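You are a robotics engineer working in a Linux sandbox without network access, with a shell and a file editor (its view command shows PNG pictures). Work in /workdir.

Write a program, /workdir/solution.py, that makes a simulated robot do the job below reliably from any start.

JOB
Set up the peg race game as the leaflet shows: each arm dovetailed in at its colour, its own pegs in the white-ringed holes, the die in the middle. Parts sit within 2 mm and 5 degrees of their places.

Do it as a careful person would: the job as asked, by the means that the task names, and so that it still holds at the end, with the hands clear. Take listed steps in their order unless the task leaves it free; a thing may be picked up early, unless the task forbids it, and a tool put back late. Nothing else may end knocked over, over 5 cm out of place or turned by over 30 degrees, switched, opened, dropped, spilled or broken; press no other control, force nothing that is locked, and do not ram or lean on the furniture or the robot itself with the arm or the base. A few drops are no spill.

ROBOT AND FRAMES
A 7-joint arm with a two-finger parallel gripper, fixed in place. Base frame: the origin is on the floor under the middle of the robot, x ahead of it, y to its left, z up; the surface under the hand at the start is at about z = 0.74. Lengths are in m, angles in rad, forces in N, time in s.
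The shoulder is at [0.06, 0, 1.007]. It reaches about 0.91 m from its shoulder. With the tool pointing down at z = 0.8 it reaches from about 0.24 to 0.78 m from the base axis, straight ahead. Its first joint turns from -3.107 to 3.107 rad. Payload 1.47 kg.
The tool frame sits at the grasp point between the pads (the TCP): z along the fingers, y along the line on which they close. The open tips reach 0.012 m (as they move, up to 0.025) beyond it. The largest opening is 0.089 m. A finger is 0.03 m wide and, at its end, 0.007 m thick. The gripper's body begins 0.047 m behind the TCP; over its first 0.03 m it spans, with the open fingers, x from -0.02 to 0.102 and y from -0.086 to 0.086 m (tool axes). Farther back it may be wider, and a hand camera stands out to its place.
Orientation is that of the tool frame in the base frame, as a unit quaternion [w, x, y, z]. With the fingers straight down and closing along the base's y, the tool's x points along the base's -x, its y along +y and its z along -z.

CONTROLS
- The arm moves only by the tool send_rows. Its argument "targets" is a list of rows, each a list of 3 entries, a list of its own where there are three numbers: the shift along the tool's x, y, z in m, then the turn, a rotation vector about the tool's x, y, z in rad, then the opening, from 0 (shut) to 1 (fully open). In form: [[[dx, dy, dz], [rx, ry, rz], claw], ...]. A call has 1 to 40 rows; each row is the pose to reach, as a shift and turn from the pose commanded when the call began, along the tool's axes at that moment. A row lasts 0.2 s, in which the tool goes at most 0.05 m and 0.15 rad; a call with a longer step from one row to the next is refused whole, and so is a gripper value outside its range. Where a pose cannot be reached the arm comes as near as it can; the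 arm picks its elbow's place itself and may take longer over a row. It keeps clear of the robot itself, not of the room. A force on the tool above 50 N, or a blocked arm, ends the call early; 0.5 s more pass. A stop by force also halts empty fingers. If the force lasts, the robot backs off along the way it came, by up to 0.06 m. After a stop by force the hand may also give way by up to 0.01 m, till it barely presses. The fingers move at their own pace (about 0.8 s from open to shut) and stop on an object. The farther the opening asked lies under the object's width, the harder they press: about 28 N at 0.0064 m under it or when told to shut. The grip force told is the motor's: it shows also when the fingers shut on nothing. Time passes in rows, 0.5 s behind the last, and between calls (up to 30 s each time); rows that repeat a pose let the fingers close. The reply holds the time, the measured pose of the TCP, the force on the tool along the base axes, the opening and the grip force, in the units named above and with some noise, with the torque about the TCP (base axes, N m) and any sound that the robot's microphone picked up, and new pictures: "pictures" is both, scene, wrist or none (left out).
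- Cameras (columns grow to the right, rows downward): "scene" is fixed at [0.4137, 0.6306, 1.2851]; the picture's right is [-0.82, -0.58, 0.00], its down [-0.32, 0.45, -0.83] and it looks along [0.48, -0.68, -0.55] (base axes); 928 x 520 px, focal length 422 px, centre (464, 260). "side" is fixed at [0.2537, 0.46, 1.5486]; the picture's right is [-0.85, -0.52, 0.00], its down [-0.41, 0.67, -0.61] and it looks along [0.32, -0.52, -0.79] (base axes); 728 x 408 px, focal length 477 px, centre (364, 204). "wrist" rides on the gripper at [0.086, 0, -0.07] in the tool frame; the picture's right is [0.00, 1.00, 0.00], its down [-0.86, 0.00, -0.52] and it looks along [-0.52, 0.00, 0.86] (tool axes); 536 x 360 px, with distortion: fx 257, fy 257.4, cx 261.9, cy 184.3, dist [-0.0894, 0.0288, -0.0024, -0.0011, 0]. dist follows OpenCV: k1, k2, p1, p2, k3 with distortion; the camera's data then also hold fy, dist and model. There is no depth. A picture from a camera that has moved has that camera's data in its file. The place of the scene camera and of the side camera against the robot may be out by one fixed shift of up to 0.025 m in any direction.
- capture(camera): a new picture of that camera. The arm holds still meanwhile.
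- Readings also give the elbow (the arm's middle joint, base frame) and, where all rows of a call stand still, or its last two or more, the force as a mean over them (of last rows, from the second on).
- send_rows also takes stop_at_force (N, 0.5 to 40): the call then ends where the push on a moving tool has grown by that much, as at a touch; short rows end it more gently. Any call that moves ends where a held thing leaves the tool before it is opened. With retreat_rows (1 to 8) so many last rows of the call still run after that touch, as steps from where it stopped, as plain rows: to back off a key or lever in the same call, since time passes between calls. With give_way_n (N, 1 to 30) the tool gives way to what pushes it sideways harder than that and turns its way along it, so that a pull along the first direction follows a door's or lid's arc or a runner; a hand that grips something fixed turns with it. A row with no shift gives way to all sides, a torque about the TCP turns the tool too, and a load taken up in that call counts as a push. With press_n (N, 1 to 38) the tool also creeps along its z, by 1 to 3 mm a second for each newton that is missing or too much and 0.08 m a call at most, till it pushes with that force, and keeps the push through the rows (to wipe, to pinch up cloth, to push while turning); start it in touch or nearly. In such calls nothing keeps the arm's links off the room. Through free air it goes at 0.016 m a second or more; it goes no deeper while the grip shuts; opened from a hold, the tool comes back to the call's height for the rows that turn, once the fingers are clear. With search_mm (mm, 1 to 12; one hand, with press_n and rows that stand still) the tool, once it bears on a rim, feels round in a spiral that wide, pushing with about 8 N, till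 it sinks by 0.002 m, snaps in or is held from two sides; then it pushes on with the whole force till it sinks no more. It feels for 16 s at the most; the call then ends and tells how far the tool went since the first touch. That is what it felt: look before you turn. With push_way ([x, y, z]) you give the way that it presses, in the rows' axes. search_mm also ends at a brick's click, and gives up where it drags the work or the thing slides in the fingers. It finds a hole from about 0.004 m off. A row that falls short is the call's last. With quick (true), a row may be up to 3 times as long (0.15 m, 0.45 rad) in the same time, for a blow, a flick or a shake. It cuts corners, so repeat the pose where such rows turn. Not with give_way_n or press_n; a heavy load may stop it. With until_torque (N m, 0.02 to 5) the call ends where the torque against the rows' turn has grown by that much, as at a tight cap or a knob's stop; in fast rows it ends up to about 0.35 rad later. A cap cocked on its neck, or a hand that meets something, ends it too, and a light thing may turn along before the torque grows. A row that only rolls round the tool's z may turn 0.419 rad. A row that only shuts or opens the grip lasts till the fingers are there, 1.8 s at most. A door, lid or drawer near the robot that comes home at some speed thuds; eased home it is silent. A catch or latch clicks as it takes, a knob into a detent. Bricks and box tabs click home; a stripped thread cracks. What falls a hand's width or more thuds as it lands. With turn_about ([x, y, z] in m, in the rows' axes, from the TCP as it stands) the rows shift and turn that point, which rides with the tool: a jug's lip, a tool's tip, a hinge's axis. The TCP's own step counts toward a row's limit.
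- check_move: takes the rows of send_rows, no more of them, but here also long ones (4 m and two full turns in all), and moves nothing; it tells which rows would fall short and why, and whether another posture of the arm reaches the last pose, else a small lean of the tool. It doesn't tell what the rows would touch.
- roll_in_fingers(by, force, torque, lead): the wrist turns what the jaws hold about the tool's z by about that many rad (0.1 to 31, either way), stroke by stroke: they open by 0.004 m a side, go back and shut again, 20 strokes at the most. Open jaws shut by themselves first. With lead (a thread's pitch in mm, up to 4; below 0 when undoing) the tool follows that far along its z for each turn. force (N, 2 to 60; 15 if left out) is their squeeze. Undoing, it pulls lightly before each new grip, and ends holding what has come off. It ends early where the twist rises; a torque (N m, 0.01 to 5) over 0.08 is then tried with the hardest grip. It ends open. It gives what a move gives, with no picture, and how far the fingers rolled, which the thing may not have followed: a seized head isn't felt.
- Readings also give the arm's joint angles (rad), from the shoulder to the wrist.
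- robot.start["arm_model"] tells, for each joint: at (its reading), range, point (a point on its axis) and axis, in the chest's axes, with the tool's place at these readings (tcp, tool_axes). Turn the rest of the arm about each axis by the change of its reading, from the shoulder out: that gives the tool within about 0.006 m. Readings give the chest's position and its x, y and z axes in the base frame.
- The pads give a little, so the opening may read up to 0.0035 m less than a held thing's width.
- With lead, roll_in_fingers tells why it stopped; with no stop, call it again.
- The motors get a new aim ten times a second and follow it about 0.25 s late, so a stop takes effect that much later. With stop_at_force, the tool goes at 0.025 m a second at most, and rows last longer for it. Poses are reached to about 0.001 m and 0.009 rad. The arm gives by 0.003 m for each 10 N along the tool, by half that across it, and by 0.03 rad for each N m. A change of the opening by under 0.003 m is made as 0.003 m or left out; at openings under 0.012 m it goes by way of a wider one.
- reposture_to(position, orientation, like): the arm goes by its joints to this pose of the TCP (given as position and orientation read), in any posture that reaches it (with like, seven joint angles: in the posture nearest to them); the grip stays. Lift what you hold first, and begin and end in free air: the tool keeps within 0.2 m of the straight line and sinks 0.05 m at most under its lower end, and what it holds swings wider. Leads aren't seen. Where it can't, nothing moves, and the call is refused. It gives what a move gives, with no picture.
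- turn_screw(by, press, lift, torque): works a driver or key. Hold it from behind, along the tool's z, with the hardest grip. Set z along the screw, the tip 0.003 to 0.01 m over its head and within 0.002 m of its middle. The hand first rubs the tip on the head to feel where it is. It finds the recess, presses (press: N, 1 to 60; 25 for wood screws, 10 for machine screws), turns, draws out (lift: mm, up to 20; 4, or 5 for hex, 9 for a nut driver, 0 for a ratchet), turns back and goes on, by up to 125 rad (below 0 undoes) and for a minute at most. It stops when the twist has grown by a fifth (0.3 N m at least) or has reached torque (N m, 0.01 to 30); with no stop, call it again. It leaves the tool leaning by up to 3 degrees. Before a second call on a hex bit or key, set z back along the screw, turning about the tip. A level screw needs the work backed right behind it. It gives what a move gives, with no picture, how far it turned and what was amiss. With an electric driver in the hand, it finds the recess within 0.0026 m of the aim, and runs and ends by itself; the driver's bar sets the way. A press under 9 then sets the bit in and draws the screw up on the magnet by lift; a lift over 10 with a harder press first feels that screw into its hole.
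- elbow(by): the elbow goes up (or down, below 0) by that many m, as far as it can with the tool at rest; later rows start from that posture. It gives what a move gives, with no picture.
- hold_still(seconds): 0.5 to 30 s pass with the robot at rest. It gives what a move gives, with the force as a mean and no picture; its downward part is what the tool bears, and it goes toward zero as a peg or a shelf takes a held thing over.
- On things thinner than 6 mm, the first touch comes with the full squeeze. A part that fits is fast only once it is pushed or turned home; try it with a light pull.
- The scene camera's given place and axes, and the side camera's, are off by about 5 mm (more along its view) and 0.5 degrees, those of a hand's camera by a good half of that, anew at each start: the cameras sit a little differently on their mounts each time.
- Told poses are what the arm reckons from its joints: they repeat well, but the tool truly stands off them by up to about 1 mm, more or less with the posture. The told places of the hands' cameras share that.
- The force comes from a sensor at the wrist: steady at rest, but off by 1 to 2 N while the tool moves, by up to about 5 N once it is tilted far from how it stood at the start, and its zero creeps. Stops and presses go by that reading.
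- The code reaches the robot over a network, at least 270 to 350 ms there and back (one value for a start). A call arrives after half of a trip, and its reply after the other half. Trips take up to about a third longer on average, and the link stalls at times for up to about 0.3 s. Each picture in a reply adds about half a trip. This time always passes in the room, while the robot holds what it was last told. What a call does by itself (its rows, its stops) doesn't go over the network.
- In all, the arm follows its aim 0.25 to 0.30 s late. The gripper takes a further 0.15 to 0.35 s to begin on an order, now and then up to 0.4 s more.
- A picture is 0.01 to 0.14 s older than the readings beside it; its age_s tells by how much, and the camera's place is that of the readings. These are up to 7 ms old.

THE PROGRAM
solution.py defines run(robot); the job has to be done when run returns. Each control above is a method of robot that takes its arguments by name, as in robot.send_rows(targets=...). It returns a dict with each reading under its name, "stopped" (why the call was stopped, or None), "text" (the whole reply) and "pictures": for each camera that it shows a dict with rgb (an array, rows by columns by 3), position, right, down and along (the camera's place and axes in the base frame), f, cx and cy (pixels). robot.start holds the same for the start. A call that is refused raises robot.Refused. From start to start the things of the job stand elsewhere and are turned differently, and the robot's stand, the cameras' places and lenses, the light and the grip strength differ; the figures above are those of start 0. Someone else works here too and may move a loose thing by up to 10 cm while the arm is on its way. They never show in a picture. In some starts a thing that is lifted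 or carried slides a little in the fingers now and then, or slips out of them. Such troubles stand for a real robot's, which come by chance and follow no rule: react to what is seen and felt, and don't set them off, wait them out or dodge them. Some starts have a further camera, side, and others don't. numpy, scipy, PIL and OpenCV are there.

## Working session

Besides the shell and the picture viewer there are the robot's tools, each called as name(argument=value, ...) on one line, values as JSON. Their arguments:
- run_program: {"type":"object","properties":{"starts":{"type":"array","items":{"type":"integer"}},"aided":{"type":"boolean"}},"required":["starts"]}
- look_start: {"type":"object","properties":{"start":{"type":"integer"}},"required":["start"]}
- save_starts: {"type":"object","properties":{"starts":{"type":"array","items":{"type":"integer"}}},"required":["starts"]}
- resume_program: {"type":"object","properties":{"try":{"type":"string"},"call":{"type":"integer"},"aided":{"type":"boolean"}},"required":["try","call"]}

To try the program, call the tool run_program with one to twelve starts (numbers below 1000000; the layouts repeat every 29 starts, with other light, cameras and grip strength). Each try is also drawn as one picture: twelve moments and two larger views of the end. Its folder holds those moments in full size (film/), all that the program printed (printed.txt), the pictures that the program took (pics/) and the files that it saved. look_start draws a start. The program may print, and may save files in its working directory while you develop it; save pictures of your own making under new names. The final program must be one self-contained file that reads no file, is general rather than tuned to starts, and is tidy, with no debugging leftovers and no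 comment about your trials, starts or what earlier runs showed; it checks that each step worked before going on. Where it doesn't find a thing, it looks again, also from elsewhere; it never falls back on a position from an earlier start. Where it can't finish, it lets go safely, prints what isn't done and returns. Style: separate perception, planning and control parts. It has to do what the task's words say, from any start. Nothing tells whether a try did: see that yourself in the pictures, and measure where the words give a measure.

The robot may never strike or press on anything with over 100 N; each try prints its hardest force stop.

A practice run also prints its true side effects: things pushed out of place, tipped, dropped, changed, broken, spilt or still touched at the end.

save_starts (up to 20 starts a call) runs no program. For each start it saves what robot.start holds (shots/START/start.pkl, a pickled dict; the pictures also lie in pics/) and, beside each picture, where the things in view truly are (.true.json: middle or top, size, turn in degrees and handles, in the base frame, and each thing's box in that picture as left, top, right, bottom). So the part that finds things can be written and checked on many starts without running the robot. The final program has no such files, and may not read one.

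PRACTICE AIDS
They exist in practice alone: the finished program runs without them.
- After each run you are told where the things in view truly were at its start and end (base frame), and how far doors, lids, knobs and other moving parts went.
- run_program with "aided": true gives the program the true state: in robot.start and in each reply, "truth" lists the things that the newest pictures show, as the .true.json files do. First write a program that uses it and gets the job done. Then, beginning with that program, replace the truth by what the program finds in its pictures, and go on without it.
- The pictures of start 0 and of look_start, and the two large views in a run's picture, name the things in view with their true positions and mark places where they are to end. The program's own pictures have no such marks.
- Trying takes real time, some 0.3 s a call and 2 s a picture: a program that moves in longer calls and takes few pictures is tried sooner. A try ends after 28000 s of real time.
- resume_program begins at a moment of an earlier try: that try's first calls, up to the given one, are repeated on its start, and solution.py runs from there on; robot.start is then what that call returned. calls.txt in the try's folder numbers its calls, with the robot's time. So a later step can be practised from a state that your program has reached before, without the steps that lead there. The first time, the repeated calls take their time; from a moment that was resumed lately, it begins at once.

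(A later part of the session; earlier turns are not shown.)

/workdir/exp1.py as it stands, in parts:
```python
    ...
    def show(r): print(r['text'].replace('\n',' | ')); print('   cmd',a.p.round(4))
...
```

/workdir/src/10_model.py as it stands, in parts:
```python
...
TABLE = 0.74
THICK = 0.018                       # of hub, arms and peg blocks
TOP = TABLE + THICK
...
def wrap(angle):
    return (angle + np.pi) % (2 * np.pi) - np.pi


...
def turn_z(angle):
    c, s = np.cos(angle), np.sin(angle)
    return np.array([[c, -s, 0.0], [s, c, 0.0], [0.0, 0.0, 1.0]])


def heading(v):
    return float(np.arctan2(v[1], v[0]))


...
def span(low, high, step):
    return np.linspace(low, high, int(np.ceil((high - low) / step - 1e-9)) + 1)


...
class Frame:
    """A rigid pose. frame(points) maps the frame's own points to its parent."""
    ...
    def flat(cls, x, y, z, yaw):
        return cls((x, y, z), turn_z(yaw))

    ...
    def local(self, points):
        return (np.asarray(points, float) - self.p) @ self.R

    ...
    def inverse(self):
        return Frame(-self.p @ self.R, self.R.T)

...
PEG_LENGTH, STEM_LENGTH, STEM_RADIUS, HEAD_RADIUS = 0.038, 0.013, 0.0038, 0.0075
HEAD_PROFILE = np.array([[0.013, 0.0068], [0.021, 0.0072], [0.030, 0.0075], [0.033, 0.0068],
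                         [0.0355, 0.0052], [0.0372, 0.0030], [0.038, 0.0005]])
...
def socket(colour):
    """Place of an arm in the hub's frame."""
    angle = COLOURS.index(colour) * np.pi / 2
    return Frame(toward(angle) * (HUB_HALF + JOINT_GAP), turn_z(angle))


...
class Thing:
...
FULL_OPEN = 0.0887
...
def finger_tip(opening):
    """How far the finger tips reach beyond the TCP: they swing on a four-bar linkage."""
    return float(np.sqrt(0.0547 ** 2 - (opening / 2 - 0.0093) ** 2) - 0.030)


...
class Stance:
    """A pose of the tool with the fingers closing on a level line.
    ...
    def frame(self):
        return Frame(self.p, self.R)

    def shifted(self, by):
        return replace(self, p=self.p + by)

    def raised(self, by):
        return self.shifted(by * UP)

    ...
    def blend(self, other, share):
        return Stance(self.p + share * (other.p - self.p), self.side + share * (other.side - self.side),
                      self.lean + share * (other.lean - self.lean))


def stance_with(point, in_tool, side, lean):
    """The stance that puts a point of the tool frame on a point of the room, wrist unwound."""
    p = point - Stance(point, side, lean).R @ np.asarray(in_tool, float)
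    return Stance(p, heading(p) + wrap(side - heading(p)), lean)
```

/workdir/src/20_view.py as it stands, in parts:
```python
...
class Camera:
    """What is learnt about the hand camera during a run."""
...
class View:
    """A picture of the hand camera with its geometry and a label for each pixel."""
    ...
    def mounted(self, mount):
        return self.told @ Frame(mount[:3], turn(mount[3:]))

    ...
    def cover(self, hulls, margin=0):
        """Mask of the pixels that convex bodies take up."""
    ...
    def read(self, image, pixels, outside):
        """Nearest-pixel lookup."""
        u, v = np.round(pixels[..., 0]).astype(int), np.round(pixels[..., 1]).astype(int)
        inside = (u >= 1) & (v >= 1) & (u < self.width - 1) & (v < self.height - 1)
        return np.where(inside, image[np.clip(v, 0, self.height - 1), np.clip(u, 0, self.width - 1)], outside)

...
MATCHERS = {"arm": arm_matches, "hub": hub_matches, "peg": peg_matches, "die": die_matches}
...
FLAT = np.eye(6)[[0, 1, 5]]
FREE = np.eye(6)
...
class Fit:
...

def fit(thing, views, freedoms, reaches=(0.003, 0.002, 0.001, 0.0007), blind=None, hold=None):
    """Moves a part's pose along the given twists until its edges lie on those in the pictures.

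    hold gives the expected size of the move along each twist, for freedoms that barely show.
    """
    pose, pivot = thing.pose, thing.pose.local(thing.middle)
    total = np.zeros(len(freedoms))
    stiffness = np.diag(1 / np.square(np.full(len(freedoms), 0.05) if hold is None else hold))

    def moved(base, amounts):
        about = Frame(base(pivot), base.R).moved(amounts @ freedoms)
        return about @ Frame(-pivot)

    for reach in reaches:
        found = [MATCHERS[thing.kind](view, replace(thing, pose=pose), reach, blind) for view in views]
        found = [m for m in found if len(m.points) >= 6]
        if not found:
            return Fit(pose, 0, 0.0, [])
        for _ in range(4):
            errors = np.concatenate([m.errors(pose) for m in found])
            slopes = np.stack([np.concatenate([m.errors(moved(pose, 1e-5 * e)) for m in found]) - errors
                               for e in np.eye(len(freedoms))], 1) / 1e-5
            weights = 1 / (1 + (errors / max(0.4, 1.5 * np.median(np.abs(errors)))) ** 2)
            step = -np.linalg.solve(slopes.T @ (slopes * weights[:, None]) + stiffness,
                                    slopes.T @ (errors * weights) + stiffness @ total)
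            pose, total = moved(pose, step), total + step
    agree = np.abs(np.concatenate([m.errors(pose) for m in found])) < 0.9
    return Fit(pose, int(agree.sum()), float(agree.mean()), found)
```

View /workdir/v/a.png

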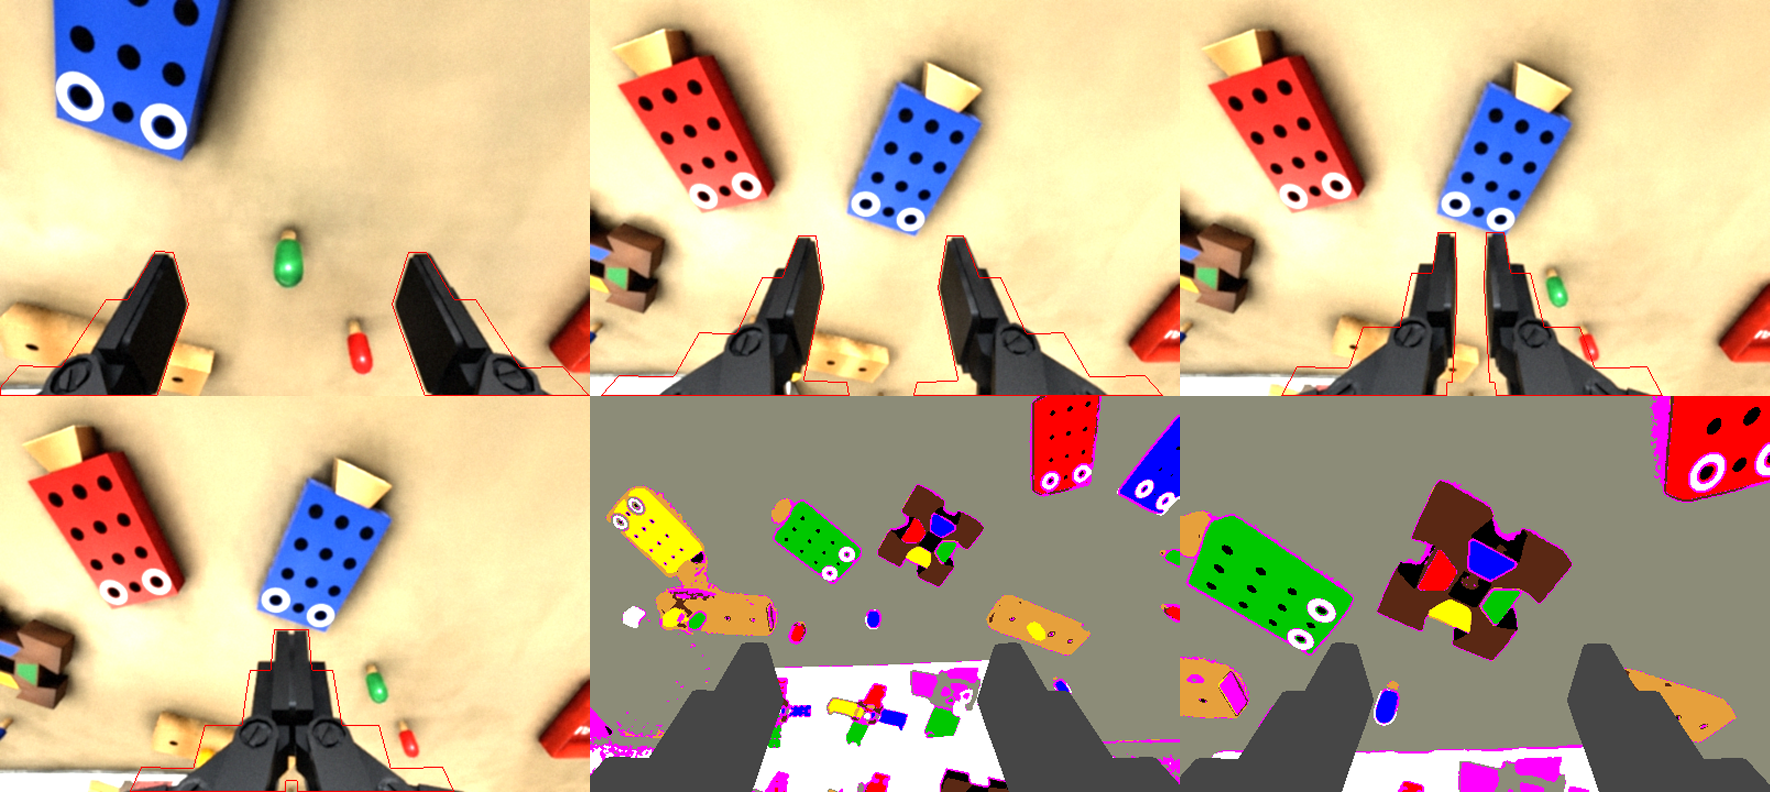

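View /workdir/v/b.png

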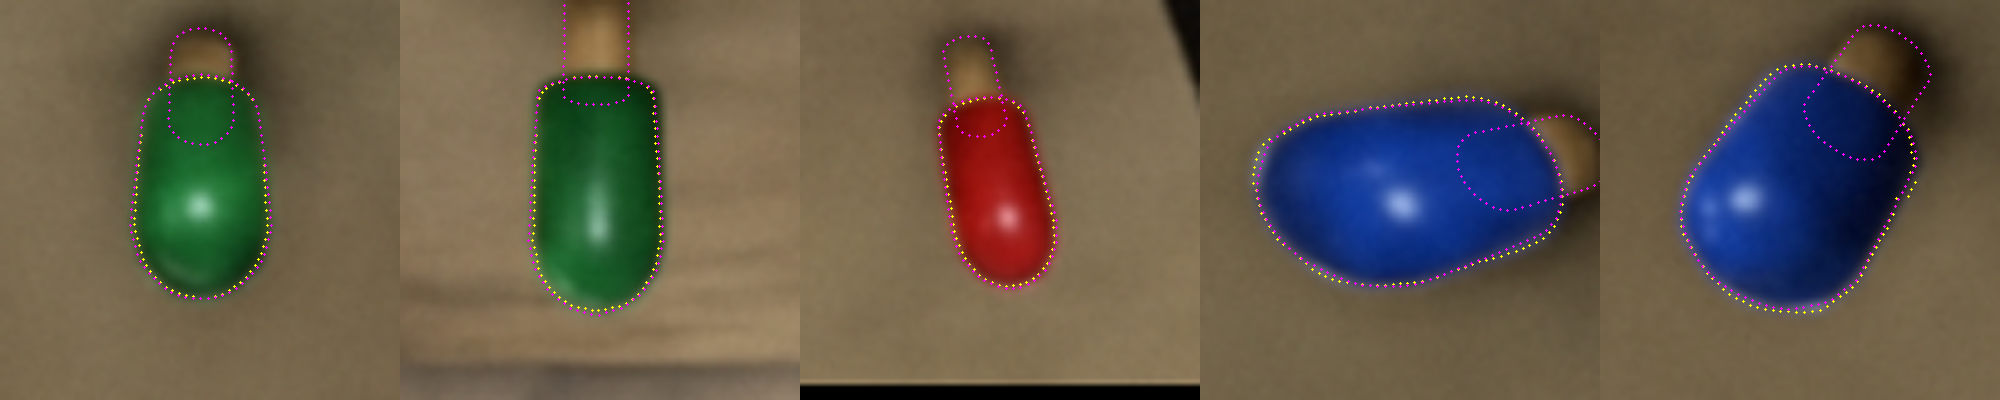

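```bash
cd /workdir; python3 - <<'E'
import re
p='src/20_view.py'; s=open(p).read()
old=s[s.index("def fit(thing"):]
new='''def fit(thing, views, freedoms, reaches=(0.003, 0.002, 0.001, 0.0007), blind=None, hold=None):
    """Moves a part's pose along the given twists until its edges lie on those in the pictures.

    hold gives the expected size of the move along each twist, for freedoms that barely show.
    Blur makes a bright patch look larger, so all outlines may also swell alike by a few pixels' tenths.
    """
    pose, pivot = thing.pose, thing.pose.local(thing.middle)
    total = np.zeros(len(freedoms) + 1)
    stiffness = np.diag(1 / np.square([*(np.full(len(freedoms), 0.05) if hold is None else hold), 1.5]))

    def moved(base, amounts):
        return Frame(base(pivot), base.R).moved(amounts @ freedoms) @ Frame(-pivot)

    def misfit(candidate):
        return np.concatenate([m.errors(candidate) for m in found]) + total[-1]

    for reach in reaches:
        found = [MATCHERS[thing.kind](view, replace(thing, pose=pose), reach, blind) for view in views]
        found = [m for m in found if len(m.points) >= 6]
        if not found:
            return Fit(pose, 0, 0.0, [])
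        for _ in range(4):
            errors = misfit(pose)
            slopes = [(misfit(moved(pose, 1e-5 * e)) - errors) / 1e-5 for e in np.eye(len(freedoms))]
            slopes = np.stack(slopes + [np.ones(len(errors))], 1)
            weights = 1 / (1 + (errors / max(0.4, 1.5 * np.median(np.abs(errors)))) ** 2)
            step = -np.linalg.solve(slopes.T @ (slopes * weights[:, None]) + stiffness,
                                    slopes.T @ (errors * weights) + stiffness @ total)
            pose, total = moved(pose, step[:-1]), total + step
    agree = np.abs(misfit(pose)) < 0.9
    return Fit(pose, int(agree.sum()), float(agree.mean()), found)


def calibrate(camera, things, views):
    """Finds how the camera truly sits on the hand, from parts seen flat on the table from several sides."""
    for reaches in ((0.004, 0.003, 0.002, 0.001), (0.001, 0.0007)):
        sightings = []
        for index, thing in enumerate(things):
            for view in views:
                near = np.linalg.norm(thing.middle - view.pose.p) < 0.5
                result = fit(thing, [view], FLAT, reaches) if near else None
                if result and result.count >= 50 and result.share > 0.8:
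                    sightings.append((index, result.matches[0]))

        def unpack(x):
            return [thing.pose.moved(x[6 + 3 * k:9 + 3 * k] @ FLAT) for k, thing in enumerate(things)]

        def misfit(x):
            poses = unpack(x)
            errors = [m.errors(poses[k], m.view.mounted(x[:6])) for k, m in sightings]
            return np.concatenate(errors + [x[:3] / 0.002, x[3:6] / 0.004, x[6:] / 0.05])

        start = np.r_[camera.mount, np.zeros(3 * len(things))]
        solved = least_squares(misfit, start, loss="soft_l1", f_scale=0.5, x_scale=1e-3, max_nfev=25).x
        camera.mount = solved[:6]
        for thing, pose in zip(things, unpack(solved)):
            thing.pose = pose
        for view in views:
            view.pose = view.mounted(camera.mount)
'''
s=s.replace(old,new); open(p,'w').write(s)
p='src/10_model.py'; s=open(p).read()
s=s.replace("[[0.013, 0.0068], [0.021, 0.0072], [0.030, 0.0075], [0.033, 0.0068],","[[0.013, 0.0070], [0.021, 0.0072], [0.030, 0.0073], [0.033, 0.0067],")
open(p,'w').write(s)
E
cat > src/50_control.py <<'E'


# =============================================================================
# Control
# =============================================================================

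class Hand:
    """Moves the tool between stances, works the fingers and takes pictures."""

    def __init__(self, robot, camera):
        self.robot, self.camera = robot, camera
        self.reply = robot.start
        self.claw = min(1.0, robot.start["opening"] / FULL_OPEN)
        self._adopt_reading()

    @property
    def measured(self):
        w, x, y, z = self.reply["orientation"]
        return Frame(self.reply["position"], Rotation.from_quat([x, y, z, w]).as_matrix())

    @property
    def joints(self):
        return np.array(self.reply["joint angles"], float)

    @property
    def opening(self):
        return self.reply["opening"]

    def _adopt_reading(self, side_near=None):
        """Takes the measured pose for the commanded one, which a stop leaves unknown."""
        self.aim = self.measured
        R = self.aim.R
        side = heading(R[:, 1]) + np.pi / 2
        if side_near is None:
            side_near = heading(self.aim.p) - self.joints[6]
        self.stance = Stance(self.aim.p, side_near + wrap(side - side_near), float(np.arctan2(R[2, 0], -R[2, 2])))

    def _row(self, stance):
        return [self.aim.local(stance.p).tolist(),
                Rotation.from_matrix(self.aim.R.T @ stance.R).as_rotvec().tolist(), float(self.claw)]

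    def _send(self, path, **options):
        self.reply = self.robot.send_rows(targets=[self._row(stance) for stance in path], **options)
        self.stance, self.aim = path[-1], path[-1].frame
        off, turned = self.aim.gap(self.measured)
        if self.reply["stopped"] or off > 0.003 or turned > 0.03:
            self._adopt_reading(self.stance.side)
            return False
        return True

    def move(self, *goals, speed=0.2, rest=0, look=False, touch=None):
        """Goes through the stances on straight lines. Tells whether it got there."""
        path, last = [], self.stance
        for goal in goals:
            rows = max(np.linalg.norm(goal.p - last.p) / (0.2 * speed),
                       np.hypot(goal.side - last.side, goal.lean - last.lean) / 0.14, 1)
            path += [last.blend(goal, share) for share in span(0, 1, 1 / rows)[1:]]
            last = goal
        path += [last] * rest
        options = {"stop_at_force": touch} if touch else {}
        while path:
            count = next((k for k, stance in enumerate(path[:40]) if self.aim.gap(stance.frame)[1] > 2.4), 40)
            part, path = path[:count], path[count:]
            if not self._send(part, **options, **({"pictures": "wrist"} if look and not path else {})):
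                return False
        return True

    def look(self, *goals, **options):
        """Moves, comes to rest and takes a picture."""
        self.move(*(goals or (self.stance,)), rest=1, look=True, **options)
        if "wrist" not in (self.reply.get("pictures") or {}):
            self._send([self.stance], pictures="wrist")
        return View(self.reply, self.camera)

    def set_opening(self, opening):
        """The next move takes the fingers to this opening on its way."""
        self.claw = float(np.clip(opening / FULL_OPEN, 0, 1))

    def grip(self, opening):
        self.set_opening(opening)
        self._send([self.stance])
        return self.opening

    def reposture(self, stance, like):
        x, y, z, w = Rotation.from_matrix(stance.R).as_quat().tolist()
        self.reply = self.robot.reposture_to(position=stance.p.tolist(), orientation=[w, x, y, z],
                                             like=[float(q) for q in like])
        self._adopt_reading(stance.side)
E
cat > explib.py <<'E'

import pickle
LOG=open('log.txt','w')
def say(*a):
    print(*[np.round(x,4) if isinstance(x,(np.ndarray,float)) else x for x in a],file=LOG,flush=True)
np.set_printoptions(suppress=True,linewidth=200)
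class Rec:
    def __init__(s,robot): s._r=robot; s.start=robot.start; s.Refused=robot.Refused; s.n=0; s.f=open('log.pkl','wb'); pickle.dump((0,'start',{},robot.start),s.f)
    def __getattr__(s,k):
        def call(**kw):
            r=getattr(s._r,k)(**kw); s.n+=1; pickle.dump((s.n,k,kw,r),s.f); s.f.flush(); return r
        return call
def truth_things(robot):
    out=[];ac=iter(['red','yellow','green','blue']);pc=iter('green red yellow blue red blue green yellow'.split())
    for t in robot.start['truth']:
        c=t['centre'];y=np.radians(t['yaw'])+np.pi/2
        if t['name']=='game hub': out.append(Thing('hub',Frame.flat(c[0],c[1],TOP,y)))
        if t['name']=='game arm': out.append(Thing('arm',Frame.flat(c[0],c[1],TOP,y)@Frame((-0.036,0,0)),next(ac)))
        if t['name']=='game peg': out.append(Thing('peg',Frame((c[0],c[1],c[2]-0.019)),next(pc)))
        if t['name']=='game die': out.append(Thing('die',Frame.flat(c[0],c[1],TABLE+0.019,y)))
    return out
E
cat > exp3.py <<'E'
def run(robot):
    robot=Rec(robot); cam=Camera(); h=Hand(robot,cam); T=truth_things(robot)
    hub=T[0]; arms={t.colour:t for t in T if t.kind=='arm'}
    def st(tag): say(robot.n,tag,'err',(h.measured.p-h.aim.p)*1000,'p',h.measured.p,'F',h.reply['contact_force'],'open',h.opening,h.reply['finger_force'],'stop',h.reply['stopped'])
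    az=heading(hub.middle)
    h.reposture(Stance(np.array([0.42,-0.03,1.0]),az,0.4),[az,-0.6,0,2.5,0,0.8,0]); say(h.joints)
    vs=[h.look()]; cam.table_tint=vs[0].tint
    for s,l,z in((2.1,0.3,0.08),(0,0.5,0.05),(-2.1,0.0,0.07)):
        vs.append(h.look(stance_with(hub.middle,(0,0,z),az+s,l))); st('cal')
    calibrate(cam,[hub]+list(arms.values()),vs); say('mount',cam.mount*1000)
    for v in vs: f=fit(hub,[v],FLAT); say(f.pose.p,np.degrees(f.pose.yaw),f.count,f.share)
    # hub by a lobe: finger in the blue socket, other on the red side's face
    side=hub.pose.yaw+np.pi/2; side=side if abs(wrap(side-az))<1.6 else side+np.pi
    pt=hub.pose((-(0.045+0.0115)/2,0.046,-THICK+0.004))
    g=stance_with(pt,(0,0,finger_tip(0.0335)),side,0)
    h.set_opening(0.0335+0.010); h.look(g.raised(0.03)); h.move(g,touch=5); st('hub down'); h.look()
    h.grip(0.0); st('hub grip'); v=h.look(g.raised(0.06)); st('lifted')
    inh=g.frame.inverse@hub.pose
    f=fit(replace(hub,pose=v.tool@inh),[v],FREE); say('hub in hand',f.pose.p,(v.tool@inh).p,f.pose.tilt,f.count,f.share)
    site=Frame.flat(0.345,-0.2,TOP,hub.pose.yaw+0.25); tool=site@inh.inverse
    g=Stance(tool.p,g.side+0.25,0)
    h.move(g.raised(0.06),g.raised(0.004)); h.move(g.raised(-0.002),touch=3); st('hub placed'); h.grip(0.0435); 
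    v=h.look(g.raised(0.06)); hub.pose=site
    f=fit(hub,[v],FLAT); say('hub',f.pose.p,np.degrees(f.pose.yaw),site.p,np.degrees(site.yaw),f.count,f.share); hub.pose=f.pose
    arm=arms['green']
    def grasp(pose): return stance_with(pose((0.03,0,-THICK+0.003)),(0,0,finger_tip(0.052)),pose.yaw+np.pi,0)
    g=grasp(arm.pose); h.set_opening(0.064); v=h.look(g.raised(0.06),g.raised(0.03)); f=fit(arm,[v],FLAT); arm.pose=f.pose; say('arm',f.pose.p,f.count,f.share)
    g=grasp(arm.pose); h.move(g,touch=5); st('arm down'); h.grip(0); st('arm grip'); inh=h.measured.inverse@arm.pose
    h.move(g.raised(0.06))
    g=grasp(hub.pose@socket('green')); h.move(g.raised(0.06))
    def servo(off):
        nonlocal inh
        v=h.look(g.raised(0.022).shifted(corr[0]))
        for it in range(4):
            a=fit(replace(arm,pose=v.tool@inh),[v],FREE); inh=v.tool.inverse@a.pose
            b=fit(hub,[v],FLAT,blind=v.hidden|v.cover([replace(arm,pose=a.pose).hull],2)); hub.pose=b.pose
            goal=hub.pose@socket('green')@Frame((off[0],off[1],0)); e=goal.local(a.pose((-0.008,0,-THICK)))-(-0.008,0,0); dy=wrap(a.pose.yaw-goal.yaw)
            say('  servo',e*1000,np.degrees(dy),'tilt',np.degrees(a.pose.tilt),'inh',inh.p*1000,a.count,a.share,b.count,b.share,hub.pose.p,np.degrees(hub.pose.yaw),(h.measured.p-h.aim.p)*1000)
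            if np.hypot(*e[:2])<0.0001 and abs(dy)<0.003: break
            piv=a.pose((-0.008,0,0)); s=h.stance
            v=h.look(Stance(piv+turn_z(-dy)@(s.p-piv)-goal.R@(e*(1,1,0)),s.side-dy,s.lean))
        return e[2]
    corr=[np.zeros(3)]
    for off in [(0,0),(0,0.3),(0,-0.3),(0,0.6),(0,-0.6),(0,1),(0.3,0),(-0.3,0),(0.6,0),(-0.6,0),(1,0),(0,0)]:
        gap=servo(np.array(off)/1000); z0=h.measured.p[2]; s=h.stance
        ok=h.move(s.raised(-gap-0.005),speed=0.01,touch=3); st('try %s'%(off,)); say('   => OFF',off,'depth',(z0-h.measured.p[2]-gap)*1000,ok)
        h.move(h.stance.raised(0.008),speed=0.03)
        g=s.raised(-0.022)
    gap=servo((0,0)); h.move(h.stance.raised(-gap-0.020),speed=0.02,touch=8); st('home'); h.look(); h.grip(0.064); h.look(h.stance.raised(0.06))
E
cat src/10* src/20* src/50* explib.py exp3.py > solution.py
```

```text
(no output)
```

run_program(starts=[0], aided=true)

```text
start 0: the program ran to its end; ended at 186 s after 112 calls; force stops 0; side effects: none; picture: runs/006_start0/film.png
truly, at the start (base frame, m): game hub middle [0.527, -0.041, 0.749], turned -29.0 degrees; game arm middle [0.415, 0.087, 0.749], turned -76.0 degrees; game arm middle [0.525, -0.364, 0.749], turned 123.0 degrees; game arm middle [0.528, -0.178, 0.749], turned -43.0 degrees; game arm middle [0.433, 0.221, 0.749], turned -112.0 degrees; game peg middle [0.543, 0.271, 0.759], turned 71.0 degrees; game peg middle [0.626, 0.319, 0.759], turned 120.0 degrees; game peg middle [0.65, 0.116, 0.764], turned -112.0 degrees; game peg middle [0.774, 0.203, 0.759], turned -136.0 degrees; game peg middle [0.657, -0.212, 0.759], turned -166.0 degrees; game peg middle [0.631, -0.107, 0.759], turned 139.0 degrees; game peg middle [0.632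, -0.344, 0.764], turned -94.0 degrees; game peg middle [0.629, -0.38, 0.764], turned -94.0 degrees; game die middle [0.642, -0.455, 0.749], turned 57.0 degrees; peg block middle [0.633, -0.326, 0.749], turned -94.0 degrees
truly, at the end (base frame, m): game hub middle [0.345, -0.203, 0.749], turned -15.0 degrees; game arm middle [0.415, 0.087, 0.749], turned -76.0 degrees; game arm middle [0.525, -0.364, 0.749], turned 123.0 degrees; game arm middle [0.366, -0.124, 0.749], turned -15.0 degrees; game arm middle [0.433, 0.221, 0.749], turned -112.0 degrees; game peg middle [0.543, 0.271, 0.759], turned 71.0 degrees; game peg middle [0.626, 0.319, 0.759], turned 120.0 degrees; game peg middle [0.65, 0.116, 0.764], turned -112.0 degrees; game peg middle [0.774, 0.203, 0.759], turned -136.0 degrees; game peg middle [0.657, -0.212, 0.759], turned -166.0 degrees; game peg middle [0.631, -0.107, 0.759], turned 139.0 degrees; game peg middle [0.632, -0.344, 0.764], turned -94.0 degrees; game peg middle [0.629, -0.38, 0.764], turned -94.0 degrees; game die middle [0.642, -0.455, 0.749], turned 57.0 degrees; peg block middle [0.633, -0.326, 0.749], turned -94.0 degrees; peg block middle [0.656, 0.132, 0.749], turned -112.0 degrees
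```

```bash
cd /workdir; cat $(ls -d runs/* | tail -1)/log.txt | cut -c1-210
```

```text
[ 0.065 -0.71  -0.138  2.686 -0.14   0.766  0.101]
3 cal err [ 0.5835 -0.2281 -0.6269] p [ 0.5379 -0.0625  0.8338] F [-0.3, 0.2, 0.0] open 0.0887 0.1 stop None
4 cal err [-0.1009  0.1407  0.2209] p [ 0.503  -0.039   0.8021] F [-0.4, 0.0, -0.5] open 0.0887 0.0 stop None
5 cal err [ 0.4 -0.2  0.2] p [ 0.5274 -0.0412  0.8282] F [0.0, 0.0, 0.1] open 0.0887 0.0 stop None
mount [-1.1952 -1.0067  3.1271 -8.7581  0.9936 -2.484 ]
[ 0.527  -0.0413  0.758 ] 60.7678 128 1.0
[ 0.5272 -0.041   0.758 ] 60.7458 128 1.0
[ 0.5269 -0.041   0.758 ] 60.7118 128 1.0
[ 0.527  -0.0414  0.758 ] 60.8331 128 1.0
7 hub down err [ 0.0456 -0.0863  0.0097] p [ 0.4731 -0.0434  0.7682] F [0.1, -0.1, 0.1] open 0.0432 0.0 stop None
9 hub grip err [ 0.0456 -0.0863  0.0097] p [ 0.4731 -0.0434  0.7682] F [0.3, 0.0, 0.0] open 0.034 28.1 stop None
10 lifted err [-0.0544 -0.1863  0.1097] p [ 0.473  -0.0435  0.8283] F [0.0, -0.2, -0.8] open 0.034 27.8 stop None
hub in hand [ 0.5266 -0.0414  0.8173] [ 0.5269 -0.0414  0.8181] 0.0041 121 1.0
12 hub placed err [0. 0. 0.] p [ 0.2935 -0.2162  0.7684] F [0.0, -0.4, 0.1] open 0.034 28.2 stop stopped in row 1: the force on the tool changed by as much as was asked; the commanded pose now lies on the row's
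hub [ 0.3447 -0.2007  0.758 ] 75.2168 [ 0.345 -0.2    0.758] 75.0718 128 1.0
arm [ 0.5027 -0.2051  0.758 ] 192 1.0
16 arm down err [ 0.3488  1.2504 -0.0884] p [ 0.5232 -0.1817  0.765 ] F [-0.2, -0.1, 0.1] open 0.0639 0.1 stop None
17 arm grip err [0.1488 1.2504 0.1116] p [ 0.523  -0.1817  0.7652] F [0.1, 0.0, 0.2] open 0.052 27.3 stop None
  servo [-0.0698  0.175   3.8522] 0.3784 tilt 0.1865 inh [30.9338 -0.0765  7.5712] 177 0.9944 112 1.0 [ 0.345  -0.2007  0.758 ] 75.2121 [0.1139 0.9291 0.3116]
  servo [-0.2495  0.71    3.5782] -0.1511 tilt 0.2258 inh [30.8091 -0.0234  7.5816] 177 0.9944 112 1.0 [ 0.3452 -0.2006  0.758 ] 75.2376 [-0.4159  0.8703  0.0116]
  servo [ 0.5548 -0.3281  3.3969] 0.3533 tilt 0.2017 inh [30.824   0.1094  7.5626] 181 0.9945 110 1.0 [ 0.3451 -0.2008  0.758 ] 75.246 [-0.0694  1.0827 -0.1884]
  servo [-0.7301 -0.0534  3.2034] -0.1977 tilt 0.2434 inh [30.8539 -0.1041  7.7141] 178 1.0 114 1.0 [ 0.3452 -0.2011  0.758 ] 75.2389 [-0.2357  0.1974 -0.1884]
25 try (0, 0) err [ 0.0589  0.6429 -0.485 ] p [ 0.3648 -0.1271  0.7784] F [-0.1, 0.2, -0.7] open 0.052 27.5 stop None
   => OFF (0, 0) depth 5.1966 True
  servo [ 0.4455 -0.3582  3.4854] -0.1972 tilt 0.1878 inh [30.9319 -0.0964  7.639 ] 178 1.0 110 1.0 [ 0.3453 -0.2007  0.758 ] 75.2696 [0.1589 1.0429 0.0116]
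  servo [-0.2403 -0.0419  3.1331] 0.3377 tilt 0.2249 inh [30.7699  0.1039  7.6233] 181 0.9945 112 1.0 [ 0.3449 -0.2008  0.758 ] 75.2639 [-0.2553  0.5492 -0.3884]
  servo [-0.3232  0.2753  3.0663] -0.1709 tilt 0.1771 inh [30.8804 -0.0111  7.6011] 177 0.9944 112 1.0 [ 0.345  -0.2008  0.758 ] 75.2612 [-0.4937  0.3661 -0.4884]
  servo [-0.2557  0.2928  3.0185] -0.178 tilt 0.2042 inh [30.8514  0.0109  7.6433] 177 0.9944 112 1.0 [ 0.345  -0.2009  0.758 ] 75.2478 [-0.7311  0.0924 -0.4884]
32 try (0, 0.3) err [0. 0. 0.] p [ 0.3647 -0.1268  0.7816] F [-0.1, -0.1, -0.5] open 0.052 27.7 stop stopped in row 5: the force on the tool changed by as much as was asked; the commanded pose now lies on the r
   => OFF (0, 0.3) depth 2.1815 False
  servo [0.4807 0.624  3.4385] 0.0442 tilt 0.2019 inh [30.7881 -0.0208  7.6216] 175 0.9943 110 1.0 [ 0.3454 -0.2006  0.758 ] 75.0316 [-0.0629  0.6864 -0.0884]
  servo [-0.6291 -0.318   3.2759] 0.0284 tilt 0.2262 inh [30.7972  0.0173  7.5811] 178 1.0 113 1.0 [ 0.3454 -0.2006  0.758 ] 75.0234 [ 0.13    0.0197 -0.2884]
  servo [-0.051   0.5392  2.8099] 0.0343 tilt 0.1779 inh [30.7994 -0.026   7.654 ] 178 1.0 112 1.0 [ 0.3458 -0.2005  0.758 ] 75.0139 [-0.044   0.2347 -0.6884]
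  servo [ 0.0853 -0.9475  3.0411] 0.0512 tilt 0.1375 inh [30.9002 -0.036   7.5272] 178 1.0 112 1.0 [ 0.3456 -0.2008  0.758 ] 75.01 [ 0.6996 -0.0691 -0.5884]
39 try (0, -0.3) err [-0.0967 -0.1235 -0.4472] p [ 0.3648 -0.1274  0.7786] F [-0.1, 0.2, -0.5] open 0.052 28.2 stop None
   => OFF (0, -0.3) depth 4.4589 True
  servo [ 0.2446 -0.4614  2.9548] -0.0075 tilt 0.2476 inh [30.7192 -0.0279  7.6993] 178 1.0 112 1.0 [ 0.3456 -0.2008  0.758 ] 75.0641 [ 0.2033  0.0765 -0.4884]
  servo [ 0.1262 -0.4724  3.0905] 0.0017 tilt 0.2001 inh [30.8309 -0.0317  7.5715] 178 1.0 112 1.0 [ 0.3456 -0.2008  0.758 ] 75.0643 [ 0.7171  0.1927 -0.4884]
  servo [-0.6589  0.193   2.9052] 0.0013 tilt 0.1759 inh [30.8397 -0.0281  7.5572] 177 0.9944 112 1.0 [ 0.3454 -0.2008  0.758 ] 75.0665 [ 0.1049 -0.4068 -0.6884]
  servo [0.7813 0.3476 2.7569] 0.0133 tilt 0.1799 inh [30.8586 -0.0385  7.6077] 178 1.0 110 1.0 [ 0.3455 -0.2009  0.758 ] 75.0286 [ 0.1477  0.4065 -0.7884]
46 try (0, 0.6) err [ 0.4052 -0.1467 -0.2315] p [ 0.3648 -0.1278  0.7791] F [-0.3, 0.0, -0.4] open 0.052 27.6 stop None
   => OFF (0, 0.6) depth 4.4431 True
  servo [-0.0266  0.6207  3.5901] -0.0301 tilt 0.1891 inh [30.8521 -0.0054  7.573 ] 177 0.9944 112 1.0 [ 0.3454 -0.201   0.758 ] 75.113 [0.6052 0.0533 0.0116]
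  servo [0.0459 0.6088 3.4989] -0.0408 tilt 0.2149 inh [30.789  -0.0096  7.6605] 178 1.0 112 1.0 [ 0.3454 -0.201   0.758 ] 75.11 [0.0181 0.1822 0.0116]
  servo [ 0.3633 -0.2103  3.3863] -0.0516 tilt 0.1483 inh [30.9045  0.0086  7.5828] 178 1.0 110 1.0 [ 0.3453 -0.201   0.758 ] 75.1148 [ 0.2682  0.6759 -0.1884]
  servo [-0.4924  0.5253  3.2887] -0.024 tilt 0.1799 inh [30.8125 -0.0619  7.5737] 177 0.9944 112 1.0 [ 0.3455 -0.2009  0.758 ] 75.0922 [-0.2019  0.2642 -0.2884]
53 try (0, -0.6) err [0. 0. 0.] p [ 0.3656 -0.1278  0.7815] F [-0.1, -0.1, -0.5] open 0.052 27.5 stop stopped in row 5: the force on the tool changed by as much as was asked; the commanded pose now lies on the 
   => OFF (0, -0.6) depth 1.9113 False
  servo [ 0.3156 -1.5472  3.9015] 0.0727 tilt 0.18 inh [30.8296 -0.0482  7.5616] 177 0.9944 111 1.0 [ 0.3459 -0.2014  0.758 ] 75.0097 [0.2795 0.1193 0.3116]
  servo [ 0.1276 -0.1167  3.8184] 0.049 tilt 0.1703 inh [30.8124  0.0083  7.6457] 176 1.0 112 1.0 [ 0.3459 -0.2015  0.758 ] 75.0238 [0.4081 0.1363 0.3116]
  servo [ 0.1865 -0.1324  3.7974] 0.0846 tilt 0.2206 inh [30.7936 -0.0062  7.662 ] 178 1.0 112 1.0 [ 0.3459 -0.2014  0.758 ] 75.0112 [0.5219 0.3376 0.3116]
  servo [ 0.1342 -0.1012  3.8485] 0.0723 tilt 0.1713 inh [30.823   0.01    7.6164] 178 1.0 112 1.0 [ 0.3459 -0.2014  0.758 ] 75.0097 [0.6433 0.4976 0.3116]
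60 try (0, 1) err [0. 0. 0.] p [ 0.3642 -0.1281  0.782 ] F [-0.2, 0.0, -0.7] open 0.052 27.7 stop stopped in row 5: the force on the tool changed by as much as was asked; the commanded pose now lies on the row'
   => OFF (0, 1) depth 1.3515 False
  servo [-0.0255  0.3524  3.2216] -0.7023 tilt 0.8583 inh [30.8618  0.0803  7.6529] 180 1.0 111 1.0 [ 0.3448 -0.2018  0.758 ] 75.248 [ 0.4291 -0.1871  0.2116]
  servo [0.076  0.1952 2.7619] -0.1334 tilt 0.862 inh [30.9536 -0.1579  7.7733] 179 0.9944 110 1.0 [ 0.3451 -0.202   0.758 ] 75.2012 [ 0.4425 -0.1425 -0.0884]
  servo [0.0785 0.1923 2.7539] -0.1544 tilt 0.8722 inh [30.95   -0.1655  7.7799] 180 1.0 110 1.0 [ 0.3451 -0.202   0.758 ] 75.1978 [ 0.361  -0.0411 -0.0884]
  servo [ 0.0813 -0.1194  2.8756] 0.3428 tilt 0.8818 inh [30.6988 -0.005   7.6467] 178 1.0 110 1.0 [ 0.3449 -0.2017  0.758 ] 75.2232 [ 0.2966  0.0585 -0.1884]
67 try (0.3, 0) err [-0.0904  0.1635  0.0872] p [ 0.364  -0.1283  0.7793] F [-0.3, 0.0, -0.7] open 0.052 27.7 stop None
   => OFF (0.3, 0) depth 4.5244 True
  servo [0.1757 0.0997 3.3895] -0.1413 tilt 0.8815 inh [30.7654 -0.1379  7.6314] 175 0.9943 112 1.0 [ 0.3449 -0.2017  0.758 ] 75.2225 [ 0.0096 -0.2365  0.3116]
  servo [0.22   0.0842 3.3428] -0.1367 tilt 0.8857 inh [30.7211 -0.1421  7.6775] 178 1.0 112 1.0 [ 0.3449 -0.2017  0.758 ] 75.2215 [ 0.0509 -0.0653  0.3116]
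  servo [ 0.2365 -0.2142  3.2327] 0.3663 tilt 0.9053 inh [30.7041 -0.0232  7.686 ] 176 1.0 112 1.0 [ 0.3448 -0.2017  0.758 ] 75.2258 [0.115  0.1456 0.2116]
  servo [-0.0178 -0.1236  2.8287] -0.1392 tilt 0.8711 inh [30.8274  0.0889  7.8444] 180 1.0 112 1.0 [ 0.3445 -0.2018  0.758 ] 75.1856 [ 0.2445 -0.0185  0.0116]
74 try (-0.3, 0) err [ 0.2503 -0.2912 -0.2597] p [ 0.364  -0.1293  0.779 ] F [-0.2, 0.0, -0.6] open 0.052 28.1 stop None
   => OFF (-0.3, 0) depth 5.0713 True
  servo [-0.6532 -0.097   2.9809] 0.0178 tilt 0.8962 inh [30.7076 -0.1593  7.7386] 178 1.0 112 1.0 [ 0.3449 -0.2026  0.758 ] 75.0935 [ 0.5503 -0.5912  0.0116]
  servo [-0.0969  0.7499  2.8033] 0.0072 tilt 0.8882 inh [30.69   -0.01    7.7176] 178 1.0 110 1.0 [ 0.3445 -0.2023  0.758 ] 75.0732 [-0.3358 -0.3445 -0.1884]
  servo [0.6642 0.0298 2.7689] 0.0287 tilt 0.8662 inh [30.7702 -0.1555  7.6538] 178 1.0 108 1.0 [ 0.3446 -0.2024  0.758 ] 75.0699 [-0.29    0.3563 -0.2884]
  servo [ 0.1066 -0.6882  2.7578] 0.0192 tilt 0.8875 inh [30.7287 -0.1008  7.6629] 177 0.9944 110 1.0 [ 0.3447 -0.2027  0.758 ] 75.1027 [ 0.4338  0.0109 -0.2884]
81 try (0.6, 0) err [-0.2863  0.4402 -0.1306] p [ 0.3635 -0.1286  0.7792] F [-0.3, 0.0, -0.7] open 0.052 27.6 stop None
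   => OFF (0.6, 0) depth 5.5422 True
  servo [ 0.7089 -0.2136  3.015 ] -0.2151 tilt 0.8472 inh [30.7966 -0.1137  7.6106] 177 0.9944 112 1.0 [ 0.3442 -0.2021  0.758 ] 75.3047 [-0.0863  0.1402 -0.0884]
  servo [-0.0651  0.4453  3.1447] -0.2166 tilt 0.8689 inh [30.7378  0.0195  7.6782] 180 1.0 112 1.0 [ 0.3439 -0.2024  0.758 ] 75.3094 [-0.4597 -0.2654  0.1116]
  servo [-0.0526  0.0885  3.0033] 0.3074 tilt 0.832 inh [30.7818 -0.0476  7.6241] 178 1.0 112 1.0 [ 0.3441 -0.2024  0.758 ] 75.2952 [-0.6648 -0.1551 -0.0884]
  servo [ 0.1539 -1.0105  2.872 ] -0.2065 tilt 0.8253 inh [30.7928 -0.1454  7.6564] 179 0.9944 112 1.0 [ 0.3442 -0.2026  0.758 ] 75.2919 [ 0.4344 -0.4275 -0.1884]
88 try (-0.6, 0) err [0. 0. 0.] p [ 0.3627 -0.1298  0.7833] F [-0.1, 0.1, -0.7] open 0.052 27.3 stop stopped in row 4: the force on the tool changed by as much as was asked; the commanded pose now lies on the r
   => OFF (-0.6, 0) depth 0.528 False
  servo [-0.6842  0.4356  3.3699] 0.0369 tilt 0.0683 inh [30.9087 -0.0548  7.7073] 178 1.0 112 1.0 [ 0.3439 -0.203   0.758 ] 75.5681 [-0.2125  0.6311 -0.0884]
  servo [-0.0323 -0.1623  3.5182] 0.0268 tilt 0.0738 inh [30.9633 -0.0394  7.6593] 177 0.9944 110 1.0 [ 0.3441 -0.2031  0.758 ] 75.572 [0.1713 0.5834 0.0116]
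  servo [-0.0326 -0.1165  3.535 ] 0.0316 tilt 0.0485 inh [30.9562 -0.0295  7.6453] 177 0.9944 110 1.0 [ 0.344  -0.2031  0.758 ] 75.5736 [0.203  0.5162 0.0116]
  servo [ 0.0446 -0.1021  3.4604] 0.0606 tilt 0.1022 inh [30.89   -0.036   7.7147] 177 0.9944 110 1.0 [ 0.344  -0.2031  0.758 ] 75.5586 [0.2872 0.4609 0.0116]
95 try (1, 0) err [0.0578 0.1886 0.0721] p [ 0.3631 -0.1287  0.7787] F [-0.2, 0.2, -0.6] open 0.052 27.4 stop None
   => OFF (1, 0) depth 4.9396 True
  servo [ 0.5214 -0.0447  3.2207] 0.0742 tilt 0.0555 inh [30.934  -0.0293  7.6584] 178 1.0 110 1.0 [ 0.3439 -0.2029  0.758 ] 75.5149 [ 0.0578  0.1886 -0.2884]
  servo [-0.2615  0.6631  3.0604] 0.0862 tilt 0.0952 inh [30.9025 -0.0065  7.7133] 178 1.0 112 1.0 [ 0.344  -0.2028  0.758 ] 75.525 [-0.6171  0.1947 -0.3884]
  servo [ 0.1673 -0.9466  3.2924] 0.0925 tilt 0.0588 inh [30.9818 -0.0132  7.5883] 181 0.9945 112 1.0 [ 0.344  -0.2027  0.758 ] 75.523 [ 0.3191  0.3229 -0.2884]
  servo [-0.4787  0.7267  3.5228] -0.4433 tilt 0.0924 inh [30.8827 -0.0925  7.751 ] 178 1.0 112 1.0 [ 0.3444 -0.2026  0.758 ] 75.5417 [ 0.017  -0.0364  0.1116]
102 try (0, 0) err [ 0.1854  0.2058 -0.2656] p [ 0.3635 -0.1287  0.7783] F [-0.2, 0.1, -0.7] open 0.052 28.3 stop None
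   => OFF (0, 0) depth 5.1772 True
  servo [0.4672 0.0213 3.193 ] 0.258 tilt 0.0641 inh [30.9719  0.0181  7.685 ] 182 1.0 110 1.0 [ 0.3442 -0.2026  0.758 ] 75.3849 [ 0.1854  0.5058 -0.2884]
  servo [-0.2442  0.7303  3.5767] 0.2667 tilt 0.0482 inh [30.9737  0.0368  7.7035] 182 1.0 112 1.0 [ 0.3443 -0.2027  0.758 ] 75.3872 [-0.6849  0.4069  0.1116]
  servo [-0.1644 -0.4205  3.7612] -0.2659 tilt 0.0737 inh [30.9398 -0.081   7.7164] 178 1.0 112 1.0 [ 0.3444 -0.2028  0.758 ] 75.4098 [-0.2269  0.004   0.3116]
  servo [ 0.5856 -0.0687  3.7147] 0.2923 tilt 0.0594 inh [30.9304  0.0049  7.765 ] 182 1.0 110 1.0 [ 0.344  -0.2027  0.758 ] 75.3641 [-0.3864  0.5921  0.3116]
109 home err [ 0.5389 -0.2064  1.7263] p [ 0.3643 -0.1299  0.7651] F [-0.8, 1.1, 5.2] open 0.052 27.6 stop None
```

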